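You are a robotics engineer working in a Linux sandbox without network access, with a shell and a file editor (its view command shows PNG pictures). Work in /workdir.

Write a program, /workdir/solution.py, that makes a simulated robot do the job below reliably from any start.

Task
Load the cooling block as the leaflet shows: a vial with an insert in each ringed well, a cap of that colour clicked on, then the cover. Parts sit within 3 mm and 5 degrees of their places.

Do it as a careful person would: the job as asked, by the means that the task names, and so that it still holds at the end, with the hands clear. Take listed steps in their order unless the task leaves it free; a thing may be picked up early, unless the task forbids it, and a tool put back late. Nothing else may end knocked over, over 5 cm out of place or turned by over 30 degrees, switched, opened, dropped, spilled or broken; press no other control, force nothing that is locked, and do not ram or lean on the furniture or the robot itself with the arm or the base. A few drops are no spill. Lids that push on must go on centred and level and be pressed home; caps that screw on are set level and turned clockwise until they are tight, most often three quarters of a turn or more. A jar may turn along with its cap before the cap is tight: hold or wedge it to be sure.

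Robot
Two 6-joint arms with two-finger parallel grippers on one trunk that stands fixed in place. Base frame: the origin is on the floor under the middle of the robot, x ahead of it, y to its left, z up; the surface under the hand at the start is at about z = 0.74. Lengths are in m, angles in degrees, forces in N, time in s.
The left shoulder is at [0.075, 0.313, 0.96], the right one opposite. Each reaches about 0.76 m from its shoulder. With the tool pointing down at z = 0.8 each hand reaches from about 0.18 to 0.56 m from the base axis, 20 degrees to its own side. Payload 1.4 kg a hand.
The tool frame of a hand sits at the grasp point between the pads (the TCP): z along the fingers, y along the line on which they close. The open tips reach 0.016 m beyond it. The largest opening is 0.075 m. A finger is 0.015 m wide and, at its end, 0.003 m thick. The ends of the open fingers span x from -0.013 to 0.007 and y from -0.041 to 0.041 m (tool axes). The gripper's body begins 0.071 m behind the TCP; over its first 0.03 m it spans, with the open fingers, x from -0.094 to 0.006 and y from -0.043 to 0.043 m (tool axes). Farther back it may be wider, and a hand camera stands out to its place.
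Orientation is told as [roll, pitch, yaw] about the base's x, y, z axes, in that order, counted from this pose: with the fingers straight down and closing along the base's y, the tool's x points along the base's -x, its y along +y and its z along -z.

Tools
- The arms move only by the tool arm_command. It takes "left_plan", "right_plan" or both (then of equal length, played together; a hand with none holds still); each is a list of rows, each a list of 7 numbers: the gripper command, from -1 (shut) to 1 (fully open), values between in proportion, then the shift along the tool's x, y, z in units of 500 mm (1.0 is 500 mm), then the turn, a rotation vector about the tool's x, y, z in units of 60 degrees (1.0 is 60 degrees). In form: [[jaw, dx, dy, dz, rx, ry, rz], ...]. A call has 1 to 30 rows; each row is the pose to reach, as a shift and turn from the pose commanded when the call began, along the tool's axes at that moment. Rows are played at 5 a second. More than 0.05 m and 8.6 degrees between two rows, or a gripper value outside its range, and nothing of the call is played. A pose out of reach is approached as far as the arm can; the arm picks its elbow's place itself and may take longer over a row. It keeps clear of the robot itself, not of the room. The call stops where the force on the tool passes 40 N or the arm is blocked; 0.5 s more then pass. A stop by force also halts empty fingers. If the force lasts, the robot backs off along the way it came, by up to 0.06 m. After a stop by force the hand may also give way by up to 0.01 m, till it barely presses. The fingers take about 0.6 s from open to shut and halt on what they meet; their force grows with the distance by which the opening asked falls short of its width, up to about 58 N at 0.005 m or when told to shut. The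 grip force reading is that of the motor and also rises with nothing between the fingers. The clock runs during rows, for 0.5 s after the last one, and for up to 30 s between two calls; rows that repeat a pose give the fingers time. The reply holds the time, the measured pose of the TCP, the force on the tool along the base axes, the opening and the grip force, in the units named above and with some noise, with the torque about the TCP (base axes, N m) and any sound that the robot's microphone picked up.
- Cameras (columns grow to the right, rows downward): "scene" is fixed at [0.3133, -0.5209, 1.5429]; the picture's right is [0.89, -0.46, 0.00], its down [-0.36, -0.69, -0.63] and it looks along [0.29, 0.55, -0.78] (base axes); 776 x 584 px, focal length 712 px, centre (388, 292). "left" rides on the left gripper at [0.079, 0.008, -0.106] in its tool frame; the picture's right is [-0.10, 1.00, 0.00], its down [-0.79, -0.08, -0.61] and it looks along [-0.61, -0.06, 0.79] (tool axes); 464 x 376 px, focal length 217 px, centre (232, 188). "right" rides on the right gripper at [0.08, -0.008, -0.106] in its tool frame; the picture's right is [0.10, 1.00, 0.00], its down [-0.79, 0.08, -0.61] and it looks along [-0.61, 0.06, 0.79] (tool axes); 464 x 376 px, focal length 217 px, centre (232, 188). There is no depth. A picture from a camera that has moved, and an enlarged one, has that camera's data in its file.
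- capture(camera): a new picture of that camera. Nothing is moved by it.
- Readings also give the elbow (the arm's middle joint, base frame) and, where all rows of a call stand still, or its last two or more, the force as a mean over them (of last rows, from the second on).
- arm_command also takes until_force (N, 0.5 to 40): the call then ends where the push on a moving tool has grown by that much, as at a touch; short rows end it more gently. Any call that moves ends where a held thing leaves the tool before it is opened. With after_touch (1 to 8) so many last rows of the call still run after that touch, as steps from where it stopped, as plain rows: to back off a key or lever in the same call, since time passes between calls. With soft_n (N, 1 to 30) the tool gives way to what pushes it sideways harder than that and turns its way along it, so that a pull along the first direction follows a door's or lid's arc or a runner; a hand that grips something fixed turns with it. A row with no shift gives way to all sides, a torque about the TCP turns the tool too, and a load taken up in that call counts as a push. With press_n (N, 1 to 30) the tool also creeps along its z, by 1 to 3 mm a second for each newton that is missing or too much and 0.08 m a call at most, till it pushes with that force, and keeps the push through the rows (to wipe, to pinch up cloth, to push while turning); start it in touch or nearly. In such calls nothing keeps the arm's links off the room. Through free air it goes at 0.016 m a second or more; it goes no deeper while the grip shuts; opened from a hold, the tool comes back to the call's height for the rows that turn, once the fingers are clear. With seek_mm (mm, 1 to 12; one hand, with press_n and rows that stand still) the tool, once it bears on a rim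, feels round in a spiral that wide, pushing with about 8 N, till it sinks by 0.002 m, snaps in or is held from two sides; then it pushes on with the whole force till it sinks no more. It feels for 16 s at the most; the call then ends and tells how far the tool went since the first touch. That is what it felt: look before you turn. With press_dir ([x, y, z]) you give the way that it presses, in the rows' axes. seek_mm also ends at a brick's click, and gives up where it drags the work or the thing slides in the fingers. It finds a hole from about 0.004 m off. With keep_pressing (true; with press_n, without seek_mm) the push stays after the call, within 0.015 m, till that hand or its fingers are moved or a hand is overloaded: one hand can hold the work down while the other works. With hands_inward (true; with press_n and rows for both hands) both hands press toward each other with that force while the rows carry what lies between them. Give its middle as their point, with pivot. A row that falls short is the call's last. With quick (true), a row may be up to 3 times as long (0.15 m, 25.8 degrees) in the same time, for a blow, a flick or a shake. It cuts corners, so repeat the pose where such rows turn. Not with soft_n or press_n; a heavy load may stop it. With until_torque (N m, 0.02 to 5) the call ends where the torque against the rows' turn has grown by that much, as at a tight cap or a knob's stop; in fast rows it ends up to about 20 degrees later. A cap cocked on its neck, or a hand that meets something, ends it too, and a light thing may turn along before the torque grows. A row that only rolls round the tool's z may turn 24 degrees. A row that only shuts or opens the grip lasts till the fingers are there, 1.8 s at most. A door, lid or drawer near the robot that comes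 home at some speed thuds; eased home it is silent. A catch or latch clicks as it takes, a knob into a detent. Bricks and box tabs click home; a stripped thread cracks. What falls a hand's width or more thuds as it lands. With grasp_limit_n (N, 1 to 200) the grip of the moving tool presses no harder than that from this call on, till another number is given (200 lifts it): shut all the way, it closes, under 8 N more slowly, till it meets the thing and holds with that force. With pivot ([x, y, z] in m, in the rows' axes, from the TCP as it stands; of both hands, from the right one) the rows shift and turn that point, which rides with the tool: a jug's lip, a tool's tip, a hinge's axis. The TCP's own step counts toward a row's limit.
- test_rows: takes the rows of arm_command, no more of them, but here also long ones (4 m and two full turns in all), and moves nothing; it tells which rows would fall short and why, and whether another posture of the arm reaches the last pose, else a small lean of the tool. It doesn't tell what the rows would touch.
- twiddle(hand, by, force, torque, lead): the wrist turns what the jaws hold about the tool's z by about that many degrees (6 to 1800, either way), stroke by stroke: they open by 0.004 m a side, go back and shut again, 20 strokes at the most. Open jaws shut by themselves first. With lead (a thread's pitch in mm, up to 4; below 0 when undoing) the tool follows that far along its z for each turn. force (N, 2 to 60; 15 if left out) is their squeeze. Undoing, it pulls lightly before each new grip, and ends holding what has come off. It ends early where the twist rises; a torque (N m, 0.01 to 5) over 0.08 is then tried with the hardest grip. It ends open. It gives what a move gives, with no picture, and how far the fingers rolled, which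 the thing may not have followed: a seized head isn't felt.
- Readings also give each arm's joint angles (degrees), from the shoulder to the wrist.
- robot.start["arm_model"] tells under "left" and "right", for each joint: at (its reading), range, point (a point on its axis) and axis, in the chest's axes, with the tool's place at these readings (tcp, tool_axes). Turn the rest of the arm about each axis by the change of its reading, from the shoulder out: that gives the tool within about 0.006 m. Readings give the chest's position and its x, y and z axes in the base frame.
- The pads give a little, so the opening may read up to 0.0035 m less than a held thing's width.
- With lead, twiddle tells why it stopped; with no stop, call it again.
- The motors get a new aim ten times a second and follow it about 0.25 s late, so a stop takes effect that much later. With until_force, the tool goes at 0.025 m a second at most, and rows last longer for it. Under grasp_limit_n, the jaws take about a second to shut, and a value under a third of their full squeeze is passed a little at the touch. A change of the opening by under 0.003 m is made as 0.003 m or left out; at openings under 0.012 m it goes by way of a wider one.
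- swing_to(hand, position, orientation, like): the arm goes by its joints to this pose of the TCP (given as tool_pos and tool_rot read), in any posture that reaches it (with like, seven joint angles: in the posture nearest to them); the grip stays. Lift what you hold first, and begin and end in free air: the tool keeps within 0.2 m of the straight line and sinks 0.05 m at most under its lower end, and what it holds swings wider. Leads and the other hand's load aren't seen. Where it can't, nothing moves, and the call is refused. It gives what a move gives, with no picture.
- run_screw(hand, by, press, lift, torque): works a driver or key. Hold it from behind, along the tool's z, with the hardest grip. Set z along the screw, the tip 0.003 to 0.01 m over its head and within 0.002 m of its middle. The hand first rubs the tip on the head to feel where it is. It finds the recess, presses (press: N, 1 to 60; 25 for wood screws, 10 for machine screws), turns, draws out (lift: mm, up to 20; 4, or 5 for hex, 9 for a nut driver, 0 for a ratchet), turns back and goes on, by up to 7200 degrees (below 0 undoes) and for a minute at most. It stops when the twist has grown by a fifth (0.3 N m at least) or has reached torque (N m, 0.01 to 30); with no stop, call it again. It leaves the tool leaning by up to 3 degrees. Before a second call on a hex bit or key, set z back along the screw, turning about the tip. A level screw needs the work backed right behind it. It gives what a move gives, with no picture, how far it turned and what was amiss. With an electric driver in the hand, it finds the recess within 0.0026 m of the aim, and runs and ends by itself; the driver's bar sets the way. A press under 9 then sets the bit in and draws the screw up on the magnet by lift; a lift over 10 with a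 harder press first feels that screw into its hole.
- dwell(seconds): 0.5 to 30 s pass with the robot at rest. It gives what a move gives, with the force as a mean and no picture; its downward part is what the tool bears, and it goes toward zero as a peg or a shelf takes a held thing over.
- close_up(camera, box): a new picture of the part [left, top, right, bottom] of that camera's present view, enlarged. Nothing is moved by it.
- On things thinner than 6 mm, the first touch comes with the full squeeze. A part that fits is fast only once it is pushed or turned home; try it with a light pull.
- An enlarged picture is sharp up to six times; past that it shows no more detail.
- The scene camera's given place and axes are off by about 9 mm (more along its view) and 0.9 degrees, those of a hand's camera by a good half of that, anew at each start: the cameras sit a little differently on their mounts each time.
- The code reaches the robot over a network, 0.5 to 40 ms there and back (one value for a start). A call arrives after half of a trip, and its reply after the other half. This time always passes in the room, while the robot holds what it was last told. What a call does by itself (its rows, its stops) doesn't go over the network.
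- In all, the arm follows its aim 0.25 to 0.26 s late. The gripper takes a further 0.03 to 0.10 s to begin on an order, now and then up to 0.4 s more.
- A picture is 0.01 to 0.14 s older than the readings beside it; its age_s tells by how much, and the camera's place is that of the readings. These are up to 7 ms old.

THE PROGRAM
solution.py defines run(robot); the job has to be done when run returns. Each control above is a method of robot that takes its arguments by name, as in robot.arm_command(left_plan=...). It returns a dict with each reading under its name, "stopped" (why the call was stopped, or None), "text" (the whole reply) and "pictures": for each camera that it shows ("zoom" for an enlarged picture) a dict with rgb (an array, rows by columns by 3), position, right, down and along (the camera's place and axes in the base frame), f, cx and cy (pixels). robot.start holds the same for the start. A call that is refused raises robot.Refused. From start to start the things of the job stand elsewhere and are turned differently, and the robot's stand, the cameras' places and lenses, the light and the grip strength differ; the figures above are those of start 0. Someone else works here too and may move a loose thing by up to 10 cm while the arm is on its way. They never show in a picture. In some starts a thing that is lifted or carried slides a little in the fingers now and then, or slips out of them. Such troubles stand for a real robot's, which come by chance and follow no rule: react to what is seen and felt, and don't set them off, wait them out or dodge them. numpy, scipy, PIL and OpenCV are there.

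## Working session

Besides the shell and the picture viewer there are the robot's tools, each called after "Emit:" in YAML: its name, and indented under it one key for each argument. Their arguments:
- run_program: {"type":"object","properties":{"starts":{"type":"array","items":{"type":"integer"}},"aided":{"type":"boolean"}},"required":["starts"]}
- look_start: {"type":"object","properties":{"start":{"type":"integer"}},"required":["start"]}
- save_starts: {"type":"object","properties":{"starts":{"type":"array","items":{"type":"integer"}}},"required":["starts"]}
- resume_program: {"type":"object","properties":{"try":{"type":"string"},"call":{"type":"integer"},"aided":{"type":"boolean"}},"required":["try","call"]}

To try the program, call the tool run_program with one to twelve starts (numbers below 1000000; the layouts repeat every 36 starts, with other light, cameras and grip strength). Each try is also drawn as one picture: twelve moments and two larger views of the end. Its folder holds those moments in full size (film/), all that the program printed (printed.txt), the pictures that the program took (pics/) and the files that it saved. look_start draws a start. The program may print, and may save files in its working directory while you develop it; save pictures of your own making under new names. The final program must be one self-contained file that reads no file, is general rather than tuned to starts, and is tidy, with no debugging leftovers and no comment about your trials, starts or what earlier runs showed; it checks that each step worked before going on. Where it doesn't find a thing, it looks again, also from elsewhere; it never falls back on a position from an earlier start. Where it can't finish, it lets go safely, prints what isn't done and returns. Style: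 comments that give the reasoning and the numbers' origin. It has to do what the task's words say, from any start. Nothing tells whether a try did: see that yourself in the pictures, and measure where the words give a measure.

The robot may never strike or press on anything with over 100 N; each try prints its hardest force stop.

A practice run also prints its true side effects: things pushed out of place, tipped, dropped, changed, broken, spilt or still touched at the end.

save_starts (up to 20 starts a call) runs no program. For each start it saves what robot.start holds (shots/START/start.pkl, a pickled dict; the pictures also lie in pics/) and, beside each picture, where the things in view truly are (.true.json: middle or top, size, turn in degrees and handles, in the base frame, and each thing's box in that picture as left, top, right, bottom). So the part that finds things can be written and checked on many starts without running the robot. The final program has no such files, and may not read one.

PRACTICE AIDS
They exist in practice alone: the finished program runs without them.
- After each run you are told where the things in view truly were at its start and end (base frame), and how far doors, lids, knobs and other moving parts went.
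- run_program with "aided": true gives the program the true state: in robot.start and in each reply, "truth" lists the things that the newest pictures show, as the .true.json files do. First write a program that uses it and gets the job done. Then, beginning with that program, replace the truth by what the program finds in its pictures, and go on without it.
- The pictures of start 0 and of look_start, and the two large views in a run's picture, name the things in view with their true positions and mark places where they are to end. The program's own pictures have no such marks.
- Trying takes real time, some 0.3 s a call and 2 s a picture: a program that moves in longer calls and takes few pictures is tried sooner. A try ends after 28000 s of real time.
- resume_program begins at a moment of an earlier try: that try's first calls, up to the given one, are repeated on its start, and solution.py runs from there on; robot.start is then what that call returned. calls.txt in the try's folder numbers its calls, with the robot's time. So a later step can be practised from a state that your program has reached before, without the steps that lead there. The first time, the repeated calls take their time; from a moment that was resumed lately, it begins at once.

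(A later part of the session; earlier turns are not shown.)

```bash
cd /workdir && cat src/a_geometry.py src/b_view.py src/c_block.py
```

```text
import cv2
import numpy as np
from scipy import ndimage
from scipy.spatial.transform import Rotation

MM = 0.001
DEG = np.pi / 180
UP = np.array([0.0, 0.0, 1.0])


class Trouble(Exception):
    """A step did not work; the text says which."""


# ---------------------------------------------------------------- geometry

def unit(v):
    return v / np.linalg.norm(v, axis=-1, keepdims=True)


def norm(v):
    return float(np.linalg.norm(v))


def turn(rotvec):
    return cv2.Rodrigues(np.asarray(rotvec, float))[0]


def rotvec(R):
    return Rotation.from_matrix(R).as_rotvec()


def pose(R, p):
    T = np.eye(4)
    T[:3, :3], T[:3, 3] = R, p
    return T


def inverse(T):
    return pose(T[:3, :3].T, -T[:3, :3].T @ T[:3, 3])


def apply(T, points):
    return points @ T[:3, :3].T + T[:3, 3]


def shifted(T, shift):
    return pose(T[:3, :3], T[:3, 3] + shift)


def nudged(T, x, about=None):
    """T shifted by x[:3] and turned by x[3:6] about a point, all in base axes."""
    about = T[:3, 3] if about is None else about
    R = turn(x[3:6])
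    return pose(R @ T[:3, :3], about + R @ (T[:3, 3] - about) + x[:3])


def difference(A, B):
    """The shift and turn that take pose B to pose A."""
    return np.r_[A[:3, 3] - B[:3, 3], rotvec(A[:3, :3] @ B[:3, :3].T)]


def between(A, B, step, angle=7 * DEG):
    """Poses on the straight way from A to B, at most this step and angle apart."""
    change = difference(B, A)
    count = max(1, int(np.ceil(max(norm(change[:3]) / step, norm(change[3:]) / angle))))
    return [nudged(A, change * k / count) for k in range(1, count + 1)]


def turn_between(a, b):
    """The shortest turn that takes the direction a to b, as a rotation vector."""
    axis = np.cross(a, b)
    return axis / max(norm(axis), 1e-12) * np.arctan2(norm(axis), a @ b)


def heading(angle):
    return np.array([np.cos(angle), np.sin(angle), 0.0])


def bearing(v):
    return float(np.arctan2(v[1], v[0]))


def wrap(angle, period=2 * np.pi):
    return (angle + period / 2) % period - period / 2


def flat(v):
    return v * np.array([1.0, 1.0, 0.0])


def nearest_rotation(M):
    u, _, v = np.linalg.svd(M)
    return u @ v


FINGERS_DOWN = np.diag([-1.0, 1.0, -1.0])


def leaning(azimuth, lean):
    """Tool axes with the jaws closing level and the fingers leaning out towards azimuth."""
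    return turn(UP * azimuth) @ turn([0.0, -lean, 0.0]) @ FINGERS_DOWN


def basis(axis, side):
    """Axes with z along axis and y as near to side as can be."""
    side = unit(side - (side @ axis) * axis)
    return np.c_[np.cross(side, axis), side, axis]


def robust_fit(residuals, x, sigma, scale, centre=0.0, rounds=5):
    """Gauss-Newton with a Cauchy loss, and a prior of width sigma round centre."""
    x, sigma = np.array(x, float), np.asarray(sigma, float)
    for _ in range(rounds):
        r = residuals(x)
        J = np.stack([(residuals(x + 1e-4 * s * e) - r) / 1e-4
                      for s, e in zip(sigma, np.eye(len(x)))], axis=1)
        w = 1 / (scale ** 2 + r ** 2)
        step = np.linalg.solve((J.T * w) @ J + np.eye(len(x)), -(J.T * w) @ r - (x - centre) / sigma)
        x += step * sigma
        if np.abs(J @ step).max(initial=0) < 0.02 * np.min(scale):
            break
    return x


# ---------------------------------------------------------------- pictures

# Lens blur mixes light, not display values: edges lie true only after the gamma is undone.
LINEAR = ((np.arange(256) / 255) ** 2.2).astype(np.float32)


def camera_pose(picture):
    axes = np.c_[picture["right"], picture["down"], picture["along"]]
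    return pose(nearest_rotation(axes), picture["position"])


def sample(image, uv):
    """The image at these pixel places (any shape); zero outside it."""
    at = uv.reshape(len(uv), -1, 2).astype(np.float32)
    values = cv2.remap(image, at, None, cv2.INTER_LINEAR)
    return values.reshape(uv.shape[:-1] + image.shape[2:])


class View:
    """A picture with the best known pose of its camera."""

    def __init__(self, picture, camera):
        self.rgb = np.ascontiguousarray(picture["rgb"], dtype=np.uint8)
        self.light = cv2.GaussianBlur(LINEAR[self.rgb], (0, 0), 0.7)
        self.f = picture["f"]
        self.centre = np.array([picture["cx"], picture["cy"]]) - 0.5
        self.size = np.array(self.rgb.shape[1::-1])
        self.camera = camera
        self.hidden = np.zeros(self.rgb.shape[:2], np.uint8)

    @property
    def eye(self):
        return self.camera[:3, 3]

    def project(self, points, camera=None):
        camera = self.camera if camera is None else camera
        p = (points - camera[:3, 3]) @ camera[:3, :3]
        return p[..., :2] / np.maximum(p[..., 2:], 1e-3) * self.f + self.centre

    def rays(self, uv):
        xy = (uv - self.centre) / self.f
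        return unit(np.concatenate([xy, np.ones(xy.shape[:-1] + (1,))], -1)) @ self.camera[:3, :3].T

    def at_height(self, uv, z):
        rays = self.rays(uv)
        return self.eye + rays * (z - self.eye[2]) / np.minimum(rays[..., 2:], -1e-3)

    def pixels_per_metre(self, point):
        return self.f / max((point - self.eye) @ self.camera[:3, 2], 0.02)

    def shows(self, uv, margin=1):
        inside = ((uv > margin) & (uv < self.size - 1 - margin)).all(-1)
        at = np.clip(np.round(uv), 0, self.size - 1).astype(int)
        return inside & (self.hidden[at[..., 1], at[..., 0]] == 0)

    def shadow(self, points, margin=0.0):
        """The mask of what a convex body, given by its corners, covers in this picture."""
        mask = np.zeros_like(self.hidden)
        ahead = points[(points - self.eye) @ self.camera[:3, 2] > 0.01]
        if len(ahead) > 2:
            hull = cv2.convexHull(np.clip(self.project(ahead), -5000, 5000).astype(np.int32))
            cv2.fillConvexPoly(mask, hull, 1)
            width = round(2 * margin * self.pixels_per_metre(ahead.mean(0)))
            cv2.polylines(mask, [hull], True, 1, max(width, 1))
        return mask

    def hide(self, points, margin=0.0):
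        self.hidden = self.hidden | self.shadow(points, margin)

    def from_above(self, middle, half, step):
        """The picture redrawn on the level plane through middle, and each new pixel's place."""
        g = np.arange(-half, half, step)
        places = middle + np.stack(np.meshgrid(g, g, [0.0]), -1)[:, :, 0]
        return sample(self.rgb, self.project(places)), places

    def normals(self, points, tangents, outward):
        """Pixel places of points on an outline, and the outline's outward normals there."""
        uv = self.project(points)
        along = unit(self.project(points + 1e-4 * tangents) - uv + 1e-12)
        normals = along[:, ::-1] * [1, -1]
        side = ((self.project(points + 1e-4 * outward) - uv) * normals).sum(1, keepdims=True)
        return uv, np.where(side < 0, -normals, normals)

    def slopes(self, uv, normals, reach, sigma=1.0):
        """Colour, and its change per pixel, along each normal in half-pixel steps."""
        steps = np.arange(-np.ceil(reach) - 3, np.ceil(reach) + 3.1, 0.5)
        lines = uv[:, None] + steps[:, None] * normals[:, None]
        beside = (normals[:, ::-1] * [1.2, -1.2])[:, None]
        colour = sum(sample(self.light, lines + k * beside) for k in (-1, 0, 1)) / 3
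        slope = 2 * ndimage.gaussian_filter1d(colour, 2 * sigma, axis=1, order=1)
        seen = ndimage.minimum_filter1d(self.shows(lines), 9, axis=1)
        return steps, colour, slope * seen[..., None]


def best_peak(steps, strength, weight):
    """Place, index and height of the best local peak in each row of strength."""
    left, middle, right = strength[:, :-2], strength[:, 1:-1], strength[:, 2:]
    peaks = (middle >= left) & (middle > right) & (left != 0) & (right != 0)
    score = np.where(peaks, middle, 0) * weight[..., 1:-1]
    rows, k = np.arange(len(strength)), score.argmax(1)
    a, b, c = left[rows, k], middle[rows, k], right[rows, k]
    fine = 0.25 * (a - c) / np.minimum(a - 2 * b + c, -1e-9)
    return steps[k + 1] + np.clip(fine, -0.5, 0.5), k + 1, score[rows, k]


# Hue ranges in degrees, wide enough for a colour cast; the table's green is paler than a cap's.
HUES = {"red": (338, 372), "amber": (6, 36), "rose": (315, 366), "yellow": (38, 68),
        "green": (105, 170), "blue": (196, 232)}
CAP_COLOURS = ("red", "yellow", "green")


def coloured(rgb, name, saturation=0.4):
    hsv = cv2.cvtColor(rgb.reshape(1, -1, 3).astype(np.float32), cv2.COLOR_RGB2HSV)[0]
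    low, high = HUES[name]
    hit = ((hsv[:, 0] - low) % 360 <= high - low) & (hsv[:, 1] > saturation) & (hsv[:, 2] > 22)
    return hit.reshape(rgb.shape[:-1])


def circle(count):
    a = np.arange(count) * 2 * np.pi / count
    return np.c_[np.cos(a), np.sin(a), np.zeros(count)]


# ---------------------------------------------------------------- the cooling block

# Sizes as measured on the parts. The block's frame has its origin in the middle of the
# top face and x along the rows of six wells.
TABLE_Z = 0.740
BLOCK_TOP_Z = TABLE_Z + 26 * MM
WELL_PITCH, WELL_RADIUS, RING_RADIUS = 20 * MM, 7.7 * MM, 9.3 * MM
WELLS = np.array([[i - 2.5, j - 1.5, 0.0] for j in range(4) for i in range(6)]) * WELL_PITCH


def well_spots(view, middle, half):
    """Places on the block's top plane of round dark spots as large as a well."""
    step = 0.7 * MM
    image, places = view.from_above(middle, half, step)
    grey = cv2.GaussianBlur(image.max(2), (0, 0), 1)
    around = cv2.morphologyEx(grey, cv2.MORPH_CLOSE, np.ones((29, 29), np.uint8))
    dark = ((grey < 0.75 * around) & (around > 70)).astype(np.uint8)
    spots = []
    for contour in cv2.findContours(dark, cv2.RETR_LIST, cv2.CHAIN_APPROX_NONE)[0]:
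        area = cv2.contourArea(contour)
        if 0.45 < area * step ** 2 / (np.pi * WELL_RADIUS ** 2) < 1.6:
            (u, v), (a, b), _ = cv2.fitEllipse(contour)
            if abs(area / (np.pi * a * b / 4) - 1) < 0.05 and min(a, b) > 0.6 * max(a, b):
                spots.append(places[0, 0] + np.array([u, v, 0]) * step)
    return np.array(spots).reshape(-1, 3)


def lattice(spots):
    """The largest set of spots that lies on a square grid, and their whole-number places."""
    best = np.zeros((0, 3)), np.zeros((0, 2))
    for seed in spots if len(spots) > 3 else []:
        offsets = (spots - seed)[:, :2]
        near = offsets[np.abs(np.linalg.norm(offsets, axis=1) / WELL_PITCH - 1) < 0.25]
        pairs = [(a, b) for a in near for b in near if a[0] * b[1] - a[1] * b[0] > 0.9 * norm(a) * norm(b)]
        if not pairs:
            continue
        rows = np.c_[offsets, np.ones(len(spots))]
        grid = offsets @ np.linalg.inv(np.array(pairs[0]))
        for span in (1.5, 2.5, 5.5, 5.5):
            cells = np.round(grid)
            good = (np.abs(grid - cells).max(1) < 0.22) & (np.abs(cells).max(1) < span)
            grid = rows @ np.linalg.lstsq(rows[good], cells[good], rcond=None)[0]
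        if good.sum() > len(best[0]):
            best = spots[good], cells[good]
    return best


def camera_from_spots(view, spots, wells, block):
    """The camera's pose that puts these wells where the spots are seen."""
    uv, points = view.project(spots), apply(block, wells)
    x = robust_fit(lambda x: (view.project(points, nudged(view.camera, x, block[:3, 3])) - uv).ravel(),
                   np.zeros(6), [0.2, 0.2, 0.03, 0.1, 0.1, 0.5], 1.0, rounds=20)
    return nudged(view.camera, x, block[:3, 3])


def find_block(view, middle, half):
    """A first guess at the block's pose from a view that shows nearly all its wells."""
    spots, cells = lattice(well_spots(view, middle, half))
    if len(spots) < 14 or sorted(np.ptp(cells, axis=0)) != [3, 5]:
        return None
    if np.ptp(cells[:, 0]) == 3:
        cells = cells[:, ::-1] * [1, -1]
    cells = cells - (cells.max(0) + cells.min(0)) / 2
    fit = np.linalg.lstsq(np.c_[cells, np.ones(len(cells))], spots, rcond=None)[0]
    return pose(turn(UP * bearing(fit[0])), fit[2]), spots, np.c_[cells * WELL_PITCH, np.zeros(len(cells))]


def ring_colours(view, block):
    """For each colour, the well that it rings."""
    rings = apply(block, WELLS[:, None] + RING_RADIUS * circle(24))
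    rgb = sample(view.rgb, view.project(rings))
    shares = {name: coloured(rgb, name, 0.22).mean(1) for name in CAP_COLOURS}
    return {name: int(share.argmax()) for name, share in shares.items() if share.max() > 0.45}


def rings_agree(view, block, rings):
    """Whether a ring shows where it should: the rims alone would fit as well one well off."""
    for colour, well in rings.items():
        uv = view.project(apply(block, WELLS[well] + RING_RADIUS * circle(36)))
        seen = view.shows(uv)
        if seen.sum() > 8 and coloured(sample(view.rgb, uv), colour, 0.22)[seen].mean() > 0.45:
            return True
    return False


def register(view, block, skip=(), slack=4 * MM):
    """The camera's true pose, fitted to the rims of the plain wells; None if they aren't there."""
    spokes = circle(24) @ block[:3, :3].T
    centres = apply(block, np.delete(WELLS, list(skip), axis=0))
    outward = np.tile(spokes, (len(centres), 1))
    points = np.repeat(centres, len(spokes), axis=0) + WELL_RADIUS * outward
    tangents = np.cross(UP, outward)
    first, about = view.camera, block[:3, 3]
    x = np.zeros(7)
    try:
        for reach in (max(slack * view.pixels_per_metre(about), 3), 5, 2.5, 2):
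            uv, normals = view.normals(points, tangents, outward)
            steps, colour, slope = view.slopes(uv, normals, reach)
            bright = colour.mean(2)
            offset, k, height = best_peak(steps, slope.mean(2), np.exp(-0.5 * (steps / reach) ** 2))
            rows = np.arange(len(k))
            outside, inside = (bright[rows, np.clip(k + d, 0, len(steps) - 1)] for d in (5, -5))
            good = (height > 0.008) & (outside > 1.5 * inside)
            if good.sum() < 60:
                return None
            edges, across, seen = (uv + offset[:, None] * normals)[good], normals[good], points[good]

            def residuals(x):  # the last unknown is the glare that seems to narrow all wells alike
                return ((view.project(seen, nudged(first, x, about)) - edges) * across).sum(1) - x[6]

            x = robust_fit(residuals, x, [0.005] * 3 + [0.01] * 3 + [0.2], max(reach / 6, 0.35), rounds=8)
            view.camera = nudged(first, x, about)
        agree = np.abs(residuals(x)) < 0.7
        if agree.sum() < 70 or agree.sum() < 0.5 * view.shows(uv, 4).sum():
            return None
        return view.camera
    finally:
        view.camera = first
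```

```bash
cd /workdir && cat src/d_outline.py src/e_hand.py src/f_arm.py
```

```text
# ---------------------------------------------------------------- fitting outlines

def motions(axes, shifts, turns):
    """Columns of likely motions: shifts along and turns about the given axes; zero means none."""
    M = np.zeros((6, 6))
    M[:3, :3], M[3:, 3:] = axes * shifts, axes * turns
    return M[:, np.abs(M).sum(0) > 0]


class Fit:
    """A fitted pose, with the number of outline points in each view that lie on an edge, and that could."""

    def __init__(self, T, agree, visible):
        self.T, self.agree, self.visible = T, np.array(agree), np.array(visible)
        self.shares = self.agree / np.maximum(self.visible, 12)
        self.share = self.agree.sum() / max(self.visible.sum(), 12)
        self.evidence = (2 * self.agree - self.visible).sum()


def trace(shape, T, view, slack):
    """How strongly an edge of this shape's look shows at each distance across its outline."""
    points, tangents, outward = shape.outline(T, view)
    keep = view.shows(view.project(points), 3)
    if keep.sum() < 3:
        return None
    points = points[keep]
    uv, normals = view.normals(points, tangents[keep], outward[keep])
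    reach = max(slack * view.pixels_per_metre(points.mean(0)), 2.0)
    steps, colour, slope = view.slopes(uv, normals, reach)
    level = ndimage.uniform_filter1d(ndimage.maximum_filter1d(colour.mean(2), 17, axis=1), 13, axis=1)
    if shape.looks is None:  # a clear thing has no colour, and its faint edges show only over some length
        contrast = np.linalg.norm(ndimage.uniform_filter1d(slope, 3, axis=0), axis=2)
        merit = contrast / (contrast + 0.02 * level + 0.001)
        merit = np.maximum(merit - 0.7 * ndimage.uniform_filter1d(merit, 25, axis=1), 0)
    else:
        contrast, like = np.linalg.norm(slope, axis=2), shape.looks(colour)
        inside, outside = np.maximum(np.roll(like, 5, axis=1), np.roll(like, 9, axis=1)), np.roll(like, -5, axis=1)
        merit = inside * (1 - 0.6 * outside) * contrast / (contrast + 0.06 * level + 0.002)
    return dict(view=view, points=points, uv=uv, normals=normals, steps=steps, reach=reach,
                contrast=contrast, merit=merit)


def fit_outline(shape, T, views, freedom, about, slack):
    """Moves a shape from T, within its freedom, till its outline lies on edges in all views.

    A trial of many poses finds the right edges among others; least squares then refine it.
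    Gives the Fit.
    """
    def placed(z):
        return nudged(T, freedom @ z, about)

    def shift_per_unit(t, z):
        own = apply(inverse(placed(z)), t["points"])
        moved = [t["view"].project(apply(placed(z + 1e-3 * e), own)) for e in np.eye(len(z))]
        return ((np.array(moved) - t["uv"]) * t["normals"]).sum(2).T / 1e-3

    z = np.zeros(freedom.shape[1])
    random = np.random.default_rng(0)
    for spread in (1.3, 0.35):
        trials = np.r_[[0 * z], spread * random.normal(size=(2500, len(z)))]
        score = -0.5 * ((z + trials) ** 2).sum(1)
        for t in filter(None, (trace(shape, placed(z), view, slack * spread) for view in views)):
            merit = ndimage.gaussian_filter1d(t["merit"], max(t["reach"] / 10, 1), axis=1, mode="constant")
            merit[:, [0, -1]] = 0
            k = np.clip(np.round(2 * (shift_per_unit(t, z) @ trials.T - t["steps"][0])), 0, len(t["steps"]) - 1)
            score += np.take_along_axis(merit, k.astype(int), 1).sum(0)
        z = z + trials[score.argmax()]
    for narrow in (max(slack / 6, 0.7 * MM), 0.5 * MM, 0.35 * MM):
        rows, offsets, groups = [np.zeros((0, len(z)))], [np.zeros(0)], []
        for view in views:
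            t = trace(shape, placed(z), view, narrow)
            good = np.zeros(0, bool)
            if t:
                near = np.exp(-0.5 * (t["steps"] / t["reach"]) ** 2)
                offset, k, _ = best_peak(t["steps"], t["contrast"], near * t["merit"] / (t["contrast"] + 1e-9))
                good = t["merit"][np.arange(len(k)), k] > 0.15
                rows.append(shift_per_unit(t, z)[good])
                offsets.append(offset[good])
            groups.append(good)
        J, r, last = np.concatenate(rows), np.concatenate(offsets), z
        z = robust_fit(lambda z: J @ (z - last) - r, z, np.ones(len(z)), 0.8, rounds=8)
    agree = np.split(np.abs(J @ (z - last) - r) < 1.3, np.cumsum([g.sum() for g in groups])[:-1])
    return Fit(placed(z), [a.sum() for a in agree], [len(g) for g in groups])


def along_line(a, b, spacing):
    count = max(int(norm(b - a) / spacing), 1)
    return a + (np.arange(count)[:, None] + 0.5) / count * (b - a)


def straight_edges(T, edges, spacing):
    """Points, tangents and outward directions of edges given as (from, to, outward)."""
    lines = [along_line(a, b, spacing) for a, b, _ in edges]
    tangents = np.concatenate([np.tile(unit(b - a), (len(p), 1)) for (a, b, _), p in zip(edges, lines)])
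    outward = np.concatenate([np.tile(unit(out), (len(p), 1)) for (_, _, out), p in zip(edges, lines)])
    return apply(T, np.concatenate(lines)), tangents @ T[:3, :3].T, outward @ T[:3, :3].T

# ---------------------------------------------------------------- the hand's shape

# A finger in the tool's axes, measured from the side, in mm: at each z its front and back
# edge, and its thickness at the front and at the back.
FINGER = np.array([[16, 5.5, -6.5, 3.1, 3.1], [14.5, 5.8, -8.5, 3.2, 3.2], [-14, 7.5, -35, 7, 5],
                   [-30, 8.5, -50, 13, 8], [-71, 10, -94, 38, 30]]) * MM


def finger_section(row, width, side):
    z, front, back, thick_front, thick_back = row
    y = width / 2
    return np.array([[front, y, z], [back, y, z], [back, y + thick_back, z], [front, y + thick_front, z]]) * [1, side, 1]


def box_corners(low, high):
    return np.array([[x, y, z] for x in (low[0], high[0]) for y in (low[1], high[1]) for z in (low[2], high[2])])


def hand_bodies(width):
    """Convex pieces that make up the hand at this opening."""
    pieces = [np.r_[finger_section(a, width, side), finger_section(b, width, side)]
              for side in (-1, 1) for a, b in zip(FINGER, FINGER[1:])]
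    return pieces + [box_corners([-0.094, -0.055, -0.101], [0.01, 0.055, -0.069])]


def hand_points(width):
    """Points on the hand's lower edges: what would touch first from above."""
    points = []
    for side in (-1, 1):
        sections = [finger_section(row, width, side) for row in FINGER]
        points += [along_line(sections[0][a], sections[0][b], 3 * MM) for a, b in ((0, 1), (3, 2))]
        for low, high in zip(sections, sections[1:]):
            spacing = 4 * MM if high[0, 2] > -0.04 else 8 * MM
            points += [low] + [along_line(a, b, spacing) for a, b in zip(low, high)]
            points.append(along_line((low[0] + low[3]) / 2, (high[0] + high[3]) / 2, spacing))
    for x, z in ((-0.094, -0.071), (-0.094, -0.101), (0.01, -0.071)):
        points.append(along_line(np.array([x, -0.055, z]), np.array([x, 0.055, z]), 9 * MM))
    g = np.linspace(-17, 17, 4) * MM  # the camera's housing, on its stalk
    points.append(np.array([0.084, 0, -0.112]) + np.stack(np.meshgrid(g, 1.4 * g, g[[0, -1]]), -1).reshape(-1, 3))
    return np.concatenate(points)


class Fingers:
    """The outline of the fingers' ends, as their own camera sees it."""

    # From and to (mm; y counts from the pad's face) and the outward side: the tip, the pad's
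    # end, the pad's back edge, and the outer front edge.
    EDGES = np.array([[[5.5, 0.1, 16], [5.5, 3.1, 16], [1, 0, 1]], [[5.5, 0.1, 16], [-6.5, 0.1, 14.9], [0, -1, 0]],
                      [[-8.5, 0.1, 12.9], [-27.7, 0.1, -14], [0, -1, 0]], [[5.8, 3.1, 15], [7, 5.8, -4], [0, 1, 0]]]) * MM

    def __init__(self, width):
        gap = np.array([[0, width / 2, 0], [0, width / 2, 0], [0, 0, 0]])
        self.edges = [(edge + gap) * [1, side, 1] for side in (-1, 1) for edge in self.EDGES]

    def outline(self, T, view):
        return straight_edges(T, self.edges, 0.6 * MM)

    @staticmethod
    def looks(colour):
        return np.clip((0.2 - colour.max(-1)) / 0.08, 0, 1)

# ---------------------------------------------------------------- an arm and its camera

JOINTS = [0, 1, 3, 4, 5, 6]  # the third of the seven readings belongs to no joint
ELBOW = 2
JOINT_LAG = np.array([0.2, 0.4, 0.27, 0.2, 0.27, 0.2]) * DEG  # by which friction stops each short of its aim
JOINT_STIFFNESS = np.array([80, 80, 80, 10, 10, 10])  # N m per radian, from the torque read while pressing
FULL_OPENING = 75 * MM
CLEAR_Z = TABLE_Z + 72 * MM  # loads cross the bench this high: 15 mm over a capped vial
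KNOB_CLEAR_Z = TABLE_Z + 92 * MM  # and the hands this high, 10 mm over the cover's knob
PICTURE_SIZE = np.array([464, 376])


class Chain:
    """The arm's nominal kinematics, from the model that the robot gives."""

    def __init__(self, model, chest):
        self.home = np.radians(model["at"])[JOINTS]
        self.limits = np.radians(model["range"])[JOINTS]
        self.points = np.array(model["point"])[JOINTS] + chest
        self.axes = unit(np.array(model["axis"])[JOINTS])
        self.home_pose = pose(nearest_rotation(np.array(model["tool_axes"]).T), model["tcp"] + chest)

    def forward(self, q):
        """The tool's pose, and its Jacobian, at these joint angles."""
        R, p = np.eye(3), np.zeros(3)
        axes, points = np.zeros((6, 3)), np.zeros((6, 3))
        for i in range(6):
            axes[i], points[i] = R @ self.axes[i], R @ self.points[i] + p
            R = R @ turn(self.axes[i] * (q[i] - self.home[i]))
            p = points[i] - R @ self.points[i]
        T = pose(R, p) @ self.home_pose
        return T, np.r_[np.cross(axes, T[:3, 3] - points).T, axes.T]

    def solve(self, T, q, forward=None):
        """Joint angles near q that give the pose T, or None."""
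        q = np.array(q, float)
        for _ in range(25):
            at, J = (forward or self.forward)(q)
            error = difference(T, at)
            if np.abs(error).max() < 1e-5:
                return q
            step = np.linalg.solve(J.T @ J + 1e-6 * np.eye(6), J.T @ error)
            q += step * min(1.0, 0.4 / np.abs(step).max())
            q[ELBOW] = max(q[ELBOW], 16 * DEG)  # the elbow is straight at 14 degrees; stay on this side
        return None


class Arm:
    """One arm, moved in true coordinates.

    The readings miss the truth by up to 2 cm and several degrees, but smoothly. Every picture
    of the block or the board tells where the camera truly was; joint offsets and gains, and
    the camera's seat, are fitted to these sightings.
    """

    # Spread of: joint offsets, joint gains, the camera's seat (shift, turn), and the shift
    # and yaw of the frame that the block's pose is given in.
    ERROR_SPREAD = np.r_[[0.035] * 6, [0.012] * 6, [0.005] * 3, [0.008] * 3, 0.025, 0.025, 0.002, 0.1]

    def __init__(self, robot, side):
        self.robot, self.side = robot, side
        start = robot.start
        self.chain = Chain(start["arm_model"][side], np.array(start["chest position"]))
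        self.shoulder = self.chain.points[0]
        picture = start["pictures"][side]
        self.f = picture["f"]
        self.mount = inverse(self.chain.home_pose) @ camera_pose(picture)  # camera on the tool, as read
        self.seat = self.mount.copy()  # the same, as the fingers show it
        self.errors = np.zeros(len(self.ERROR_SPREAD))
        self.bias = np.eye(4)  # what the last picture showed beyond the model, such as the joints' play
        self.sightings = []
        self.aim = self.chain.home_pose  # the pose last commanded, in the readings' terms
        self.aim_known = False
        self.opening = FULL_OPENING  # as last asked for
        self.held = self.grip = None  # the thing in the hand, and its pose in the tool's axes
        self.heard = ""
        self.q = self.chain.home
        self.note(start)

    def note(self, reply):
        """Takes in the readings of a reply; the pose refines the joints' tenths of a degree."""
        R = Rotation.from_euler("xyz", reply[self.side + "_tool_rot"], degrees=True).as_matrix()
        self.read = pose(R @ FINGERS_DOWN, reply[self.side + "_tool_pos"])
        q = np.radians(reply[self.side + "_joint angles"])[JOINTS]
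        T, J = self.chain.forward(q)
        weights = 0.04 * DEG / np.repeat([0.06 * MM, 0.04 * DEG], 3)
        J, missing = J * weights[:, None], difference(self.read, T) * weights
        self.q = q + np.linalg.solve(J.T @ J + np.eye(6), J.T @ missing)
        self.width = reply[self.side + "_width"]
        self.force = np.array(reply[self.side + "_contact_force"])
        self.heard += str(reply.get("heard", ""))
        if reply.get("stopped"):
            self.aim, self.aim_known = self.read, False
            raise Trouble(f"the {self.side} arm was stopped: {reply['stopped']}")

    # -- where things truly are

    def camera_at(self, q, errors=None):
        e = self.errors if errors is None else errors
        T, J = self.chain.forward(q + e[:6] + e[6:12] * (q - self.chain.home))
        return self.frame(e) @ T @ self.mount @ pose(turn(e[15:18]), e[12:15]), J

    @staticmethod
    def frame(errors):
        return nudged(np.eye(4), np.r_[errors[18:21], UP * errors[21]], np.array([0.5, 0, 0]))

    def tool_at(self, q):
        camera, J = self.camera_at(q)
        return self.bias @ camera @ inverse(self.seat), J

    @property
    def tool(self):
        return self.tool_at(self.q)[0]

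    def learn(self, q, camera):
        """Refits the arm's errors with one more sighting."""
        weights = 1 / np.r_[1, 1, 0.5, 2, 2, 2] / MM  # the play of the first joint spares the height
        others = [s for s in self.sightings if np.abs(s[0] - q).max() > 3 * DEG]
        self.sightings = others[-19:] + [(q, camera)]
        self.errors = robust_fit(
            lambda e: np.concatenate([difference(self.camera_at(q, e)[0], C) * weights for q, C in self.sightings]),
            self.errors, self.ERROR_SPREAD, 2.0 if len(self.sightings) > 3 else 5.0, rounds=6)
        self.bias = np.eye(4)

    def rebase(self):
        """Puts the sightings into the robot's own frame, as they now show it; gives that change."""
        change = inverse(self.frame(self.errors * (np.arange(22) != 20)))
        self.sightings = [(q, change @ camera) for q, camera in self.sightings]
        self.errors[[18, 19, 21]] = 0
        return change

    def trust(self, view, camera):
        """Takes this true pose of a view's camera as the arm's place until the next swing."""
        view.camera = camera
        self.bias = camera @ inverse(self.camera_at(view.q)[0])

    def joints_for(self, T, bend=25 * DEG):
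        """Joint angles that truly put the tool at T, elbow up and clear of the limits; or None."""
        away = T[:3, 3] - 0.24 * T[:3, 2] - 0.044 * T[:3, 0] - self.shoulder  # to the wrist
        if norm(away) > 0.56:
            return None
        swing = bearing(away) * self.chain.axes[0][2]
        roll = wrap(bearing(T[:3, 1]) - np.pi / 2 - bearing(away)) * self.chain.axes[5][2] ** 2
        seed = np.array([swing, 0.7, 1.4, 0.7, np.pi / 2, roll * np.sign(self.chain.axes[5][2])])
        q = self.chain.solve(T, seed, self.tool_at)
        if q is None:
            return None
        low, high = self.chain.limits.T
        return q if (q > low + 4 * DEG).all() and (q < high - 4 * DEG).all() and q[ELBOW] > 14 * DEG + bend else None

    def reaches(self, T, bend=20 * DEG):
        """Whether the tool can be at T, and can come down to it from above."""
        return self.joints_for(T, bend) is not None and self.joints_for(shifted(T, 60 * MM * UP), bend / 2) is not None

    # -- looking

    def look(self, point, half):
        """A close-up that reaches half to either side of a point, with the camera's modelled pose."""
        p = apply(inverse(self.tool @ self.seat), point)
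        middle = PICTURE_SIZE / 2 + self.f * p[:2] / max(p[2], 0.02)
        reach = PICTURE_SIZE / 2 * np.clip(self.f * half / max(p[2], 0.02) / 232, 1 / 6, 1)
        middle = np.clip(middle, reach, PICTURE_SIZE - reach)
        box = [int(round(v)) for v in (*(middle - reach), *(middle + reach))]
        picture = self.robot.close_up(camera=self.side, box=box)["pictures"]["zoom"]
        q = self.chain.solve(camera_pose(picture) @ inverse(self.mount), self.q)
        self.q = self.q if q is None else q
        view = View(picture, self.tool @ self.seat)
        view.q = self.q
        self.hide_hand(view, view.camera @ inverse(self.seat))
        return view

    def hide_hand(self, view, tool):
        for body in hand_bodies(self.width):
            view.hide(apply(tool, body), 0.5 * MM)

    # -- moving

    def play(self, poses, **options):
        """Sends poses, in the readings' terms, as rows."""
        jaw = float(np.clip(2 * self.opening / FULL_OPENING - 1, -1, 1))
        for first in range(0, len(poses), 30):
            steps = [inverse(self.aim) @ T for T in poses[first:first + 30]]
            rows = [[jaw, *(T[:3, 3] / 0.5).tolist(), *(rotvec(T[:3, :3]) / (60 * DEG)).tolist()] for T in steps]
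            reply = self.robot.arm_command(**{self.side + "_plan": rows}, **options)
            self.aim = self.aim @ steps[-1]
            self.note(reply)

    def aims_along(self, path):
        """Rows that lead from the present aim through these joint angles, and rest at the last."""
        poses = [self.aim]
        for q in path:
            poses += between(poses[-1], self.chain.forward(q)[0], 40 * MM)
        return poses[1:] + poses[-1:] * 2

    def move(self, *goals, step=15 * MM, touching=False):
        """In straight lines through true poses, each joint aimed ahead by what friction holds it back."""
        first = q = self.q
        aims, start = [], self.tool
        for goal in goals:
            path = [q]
            for T in between(start, goal, step):
                path.append(self.chain.solve(T, path[-1], self.tool_at))
                if path[-1] is None:
                    raise Trouble(f"the {self.side} arm can't reach {np.round(T[:3, 3], 3)}")
            way = np.clip(np.gradient(path, axis=0) * len(path) / (0.4 * JOINT_LAG), -1, 1)
            aims += list(path + way * JOINT_LAG)
            q, start = path[-1], goal
        self.play(self.aims_along(aims))
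        if not touching:
            # Each call adds a little noise to the aim. A joint that has moved freely shows where its aim truly lies.
            moved = np.clip((self.q - first) / (0.15 * DEG), -1, 1) * way[-1]
            aim = aims[-1] + 0.5 * np.maximum(moved, 0) * (self.q + way[-1] * JOINT_LAG - aims[-1])
            self.aim = self.chain.forward(aim)[0]

    def settle(self, T, across, height, tries=3):
        """Moves again till the tool is this near to T; tells whether it is."""
        for left in range(tries, -1, -1):
            error = difference(T, self.tool)
            if norm(error[:2]) < across and abs(error[2]) < height:
                return True
            if left:
                self.move(T, step=4 * MM)
        return False

    def swing(self, T):
        """To T by the robot's own path through free air; this also makes the aim known again."""
        self.bias = np.eye(4)
        q = self.joints_for(T, bend=8 * DEG)
        if q is None:
            raise Trouble(f"the {self.side} arm can't reach {np.round(T[:3, 3], 3)}")
        aim = self.chain.forward(q)[0]
        angles = Rotation.from_matrix(aim[:3, :3] @ FINGERS_DOWN).as_euler("xyz", degrees=True)
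        self.note(self.robot.swing_to(hand=self.side, position=aim[:3, 3].tolist(), orientation=angles.tolist(),
                                      like=np.degrees(np.insert(q, 2, 0.0)).tolist()))
        self.aim, self.aim_known = aim, True
        self.note(self.robot.dwell(seconds=0.5))

    def hanging(self, T):
        """The heights of the lowest points of the hand, and of its load, with the tool at T."""
        load = apply(T @ self.grip, self.held.hull())[:, 2].min() if self.held else np.inf
        return np.array([apply(T, hand_points(self.opening))[:, 2].min(), load])

    def above(self, T, heights=(KNOB_CLEAR_Z, CLEAR_Z)):
        """T, raised till neither the hand nor its load hangs below these heights."""
        return shifted(T, UP * max((heights - self.hanging(T)).max(), 0))

    def rise(self):
        """Straight up into free air."""
        T = self.above(self.tool)
        if T[2, 3] > self.tool[2, 3] + 4 * MM:
            self.move(T, step=8 * MM)

    def travel(self, T):
        """Up, and across to above T."""
        self.rise()
        if not self.aim_known:
            self.swing(self.tool)
        self.bias = np.eye(4)
        stops = [self.tool, T]
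        if norm(difference(T, self.tool)[3:]) > 100 * DEG:  # the shorter turn may lead past the wrist's limit
            halfway = self.tool_at((self.q + self.joints_for(T, bend=0)) / 2)[0]
            stops.insert(1, pose(halfway[:3, :3], (T[:3, 3] + self.tool[:3, 3]) / 2))
        stops = [self.above(stop) for stop in stops]
        self.move(*[self.above(way) for a, b in zip(stops, stops[1:]) for way in between(a, b, 0.1, 21 * DEG)], step=35 * MM)

    def set_jaws(self, opening, rows=3, **options):
        self.opening = opening
        self.play([self.aim] * rows, **options)

    @property
    def gripping(self):
        """Whether something keeps the jaws from closing as far as they were told."""
        return self.width > self.opening + 0.8 * MM

    def push(self, q, point, forces):
        """Pushes straight down at a point with these forces in turn, while the joints stay at q.

        The joints are springs, the wrist's far softer than the shoulder's. An aim simply set
        lower would tip the hand and push sideways; so each joint is aimed by its own torque.
        """
        T, J = self.tool_at(q)
        torque = J.T @ np.r_[-UP, np.cross(point - T[:3, 3], -UP)]
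        self.play(self.aims_along([q + force * torque / JOINT_STIFFNESS for force in forces]))

    def touch_down(self, T):
        """Lowers the hand to T and on till something holds it up; then takes the push off."""
        for beyond in (4 * MM, 8 * MM, 12 * MM):
            self.move(shifted(T, -beyond * UP), step=2.5 * MM, touching=True)
            if self.tool[2, 3] > T[2, 3] - beyond + 2.5 * MM:
                break
        self.push(self.q, T[:3, 3], [1])
```

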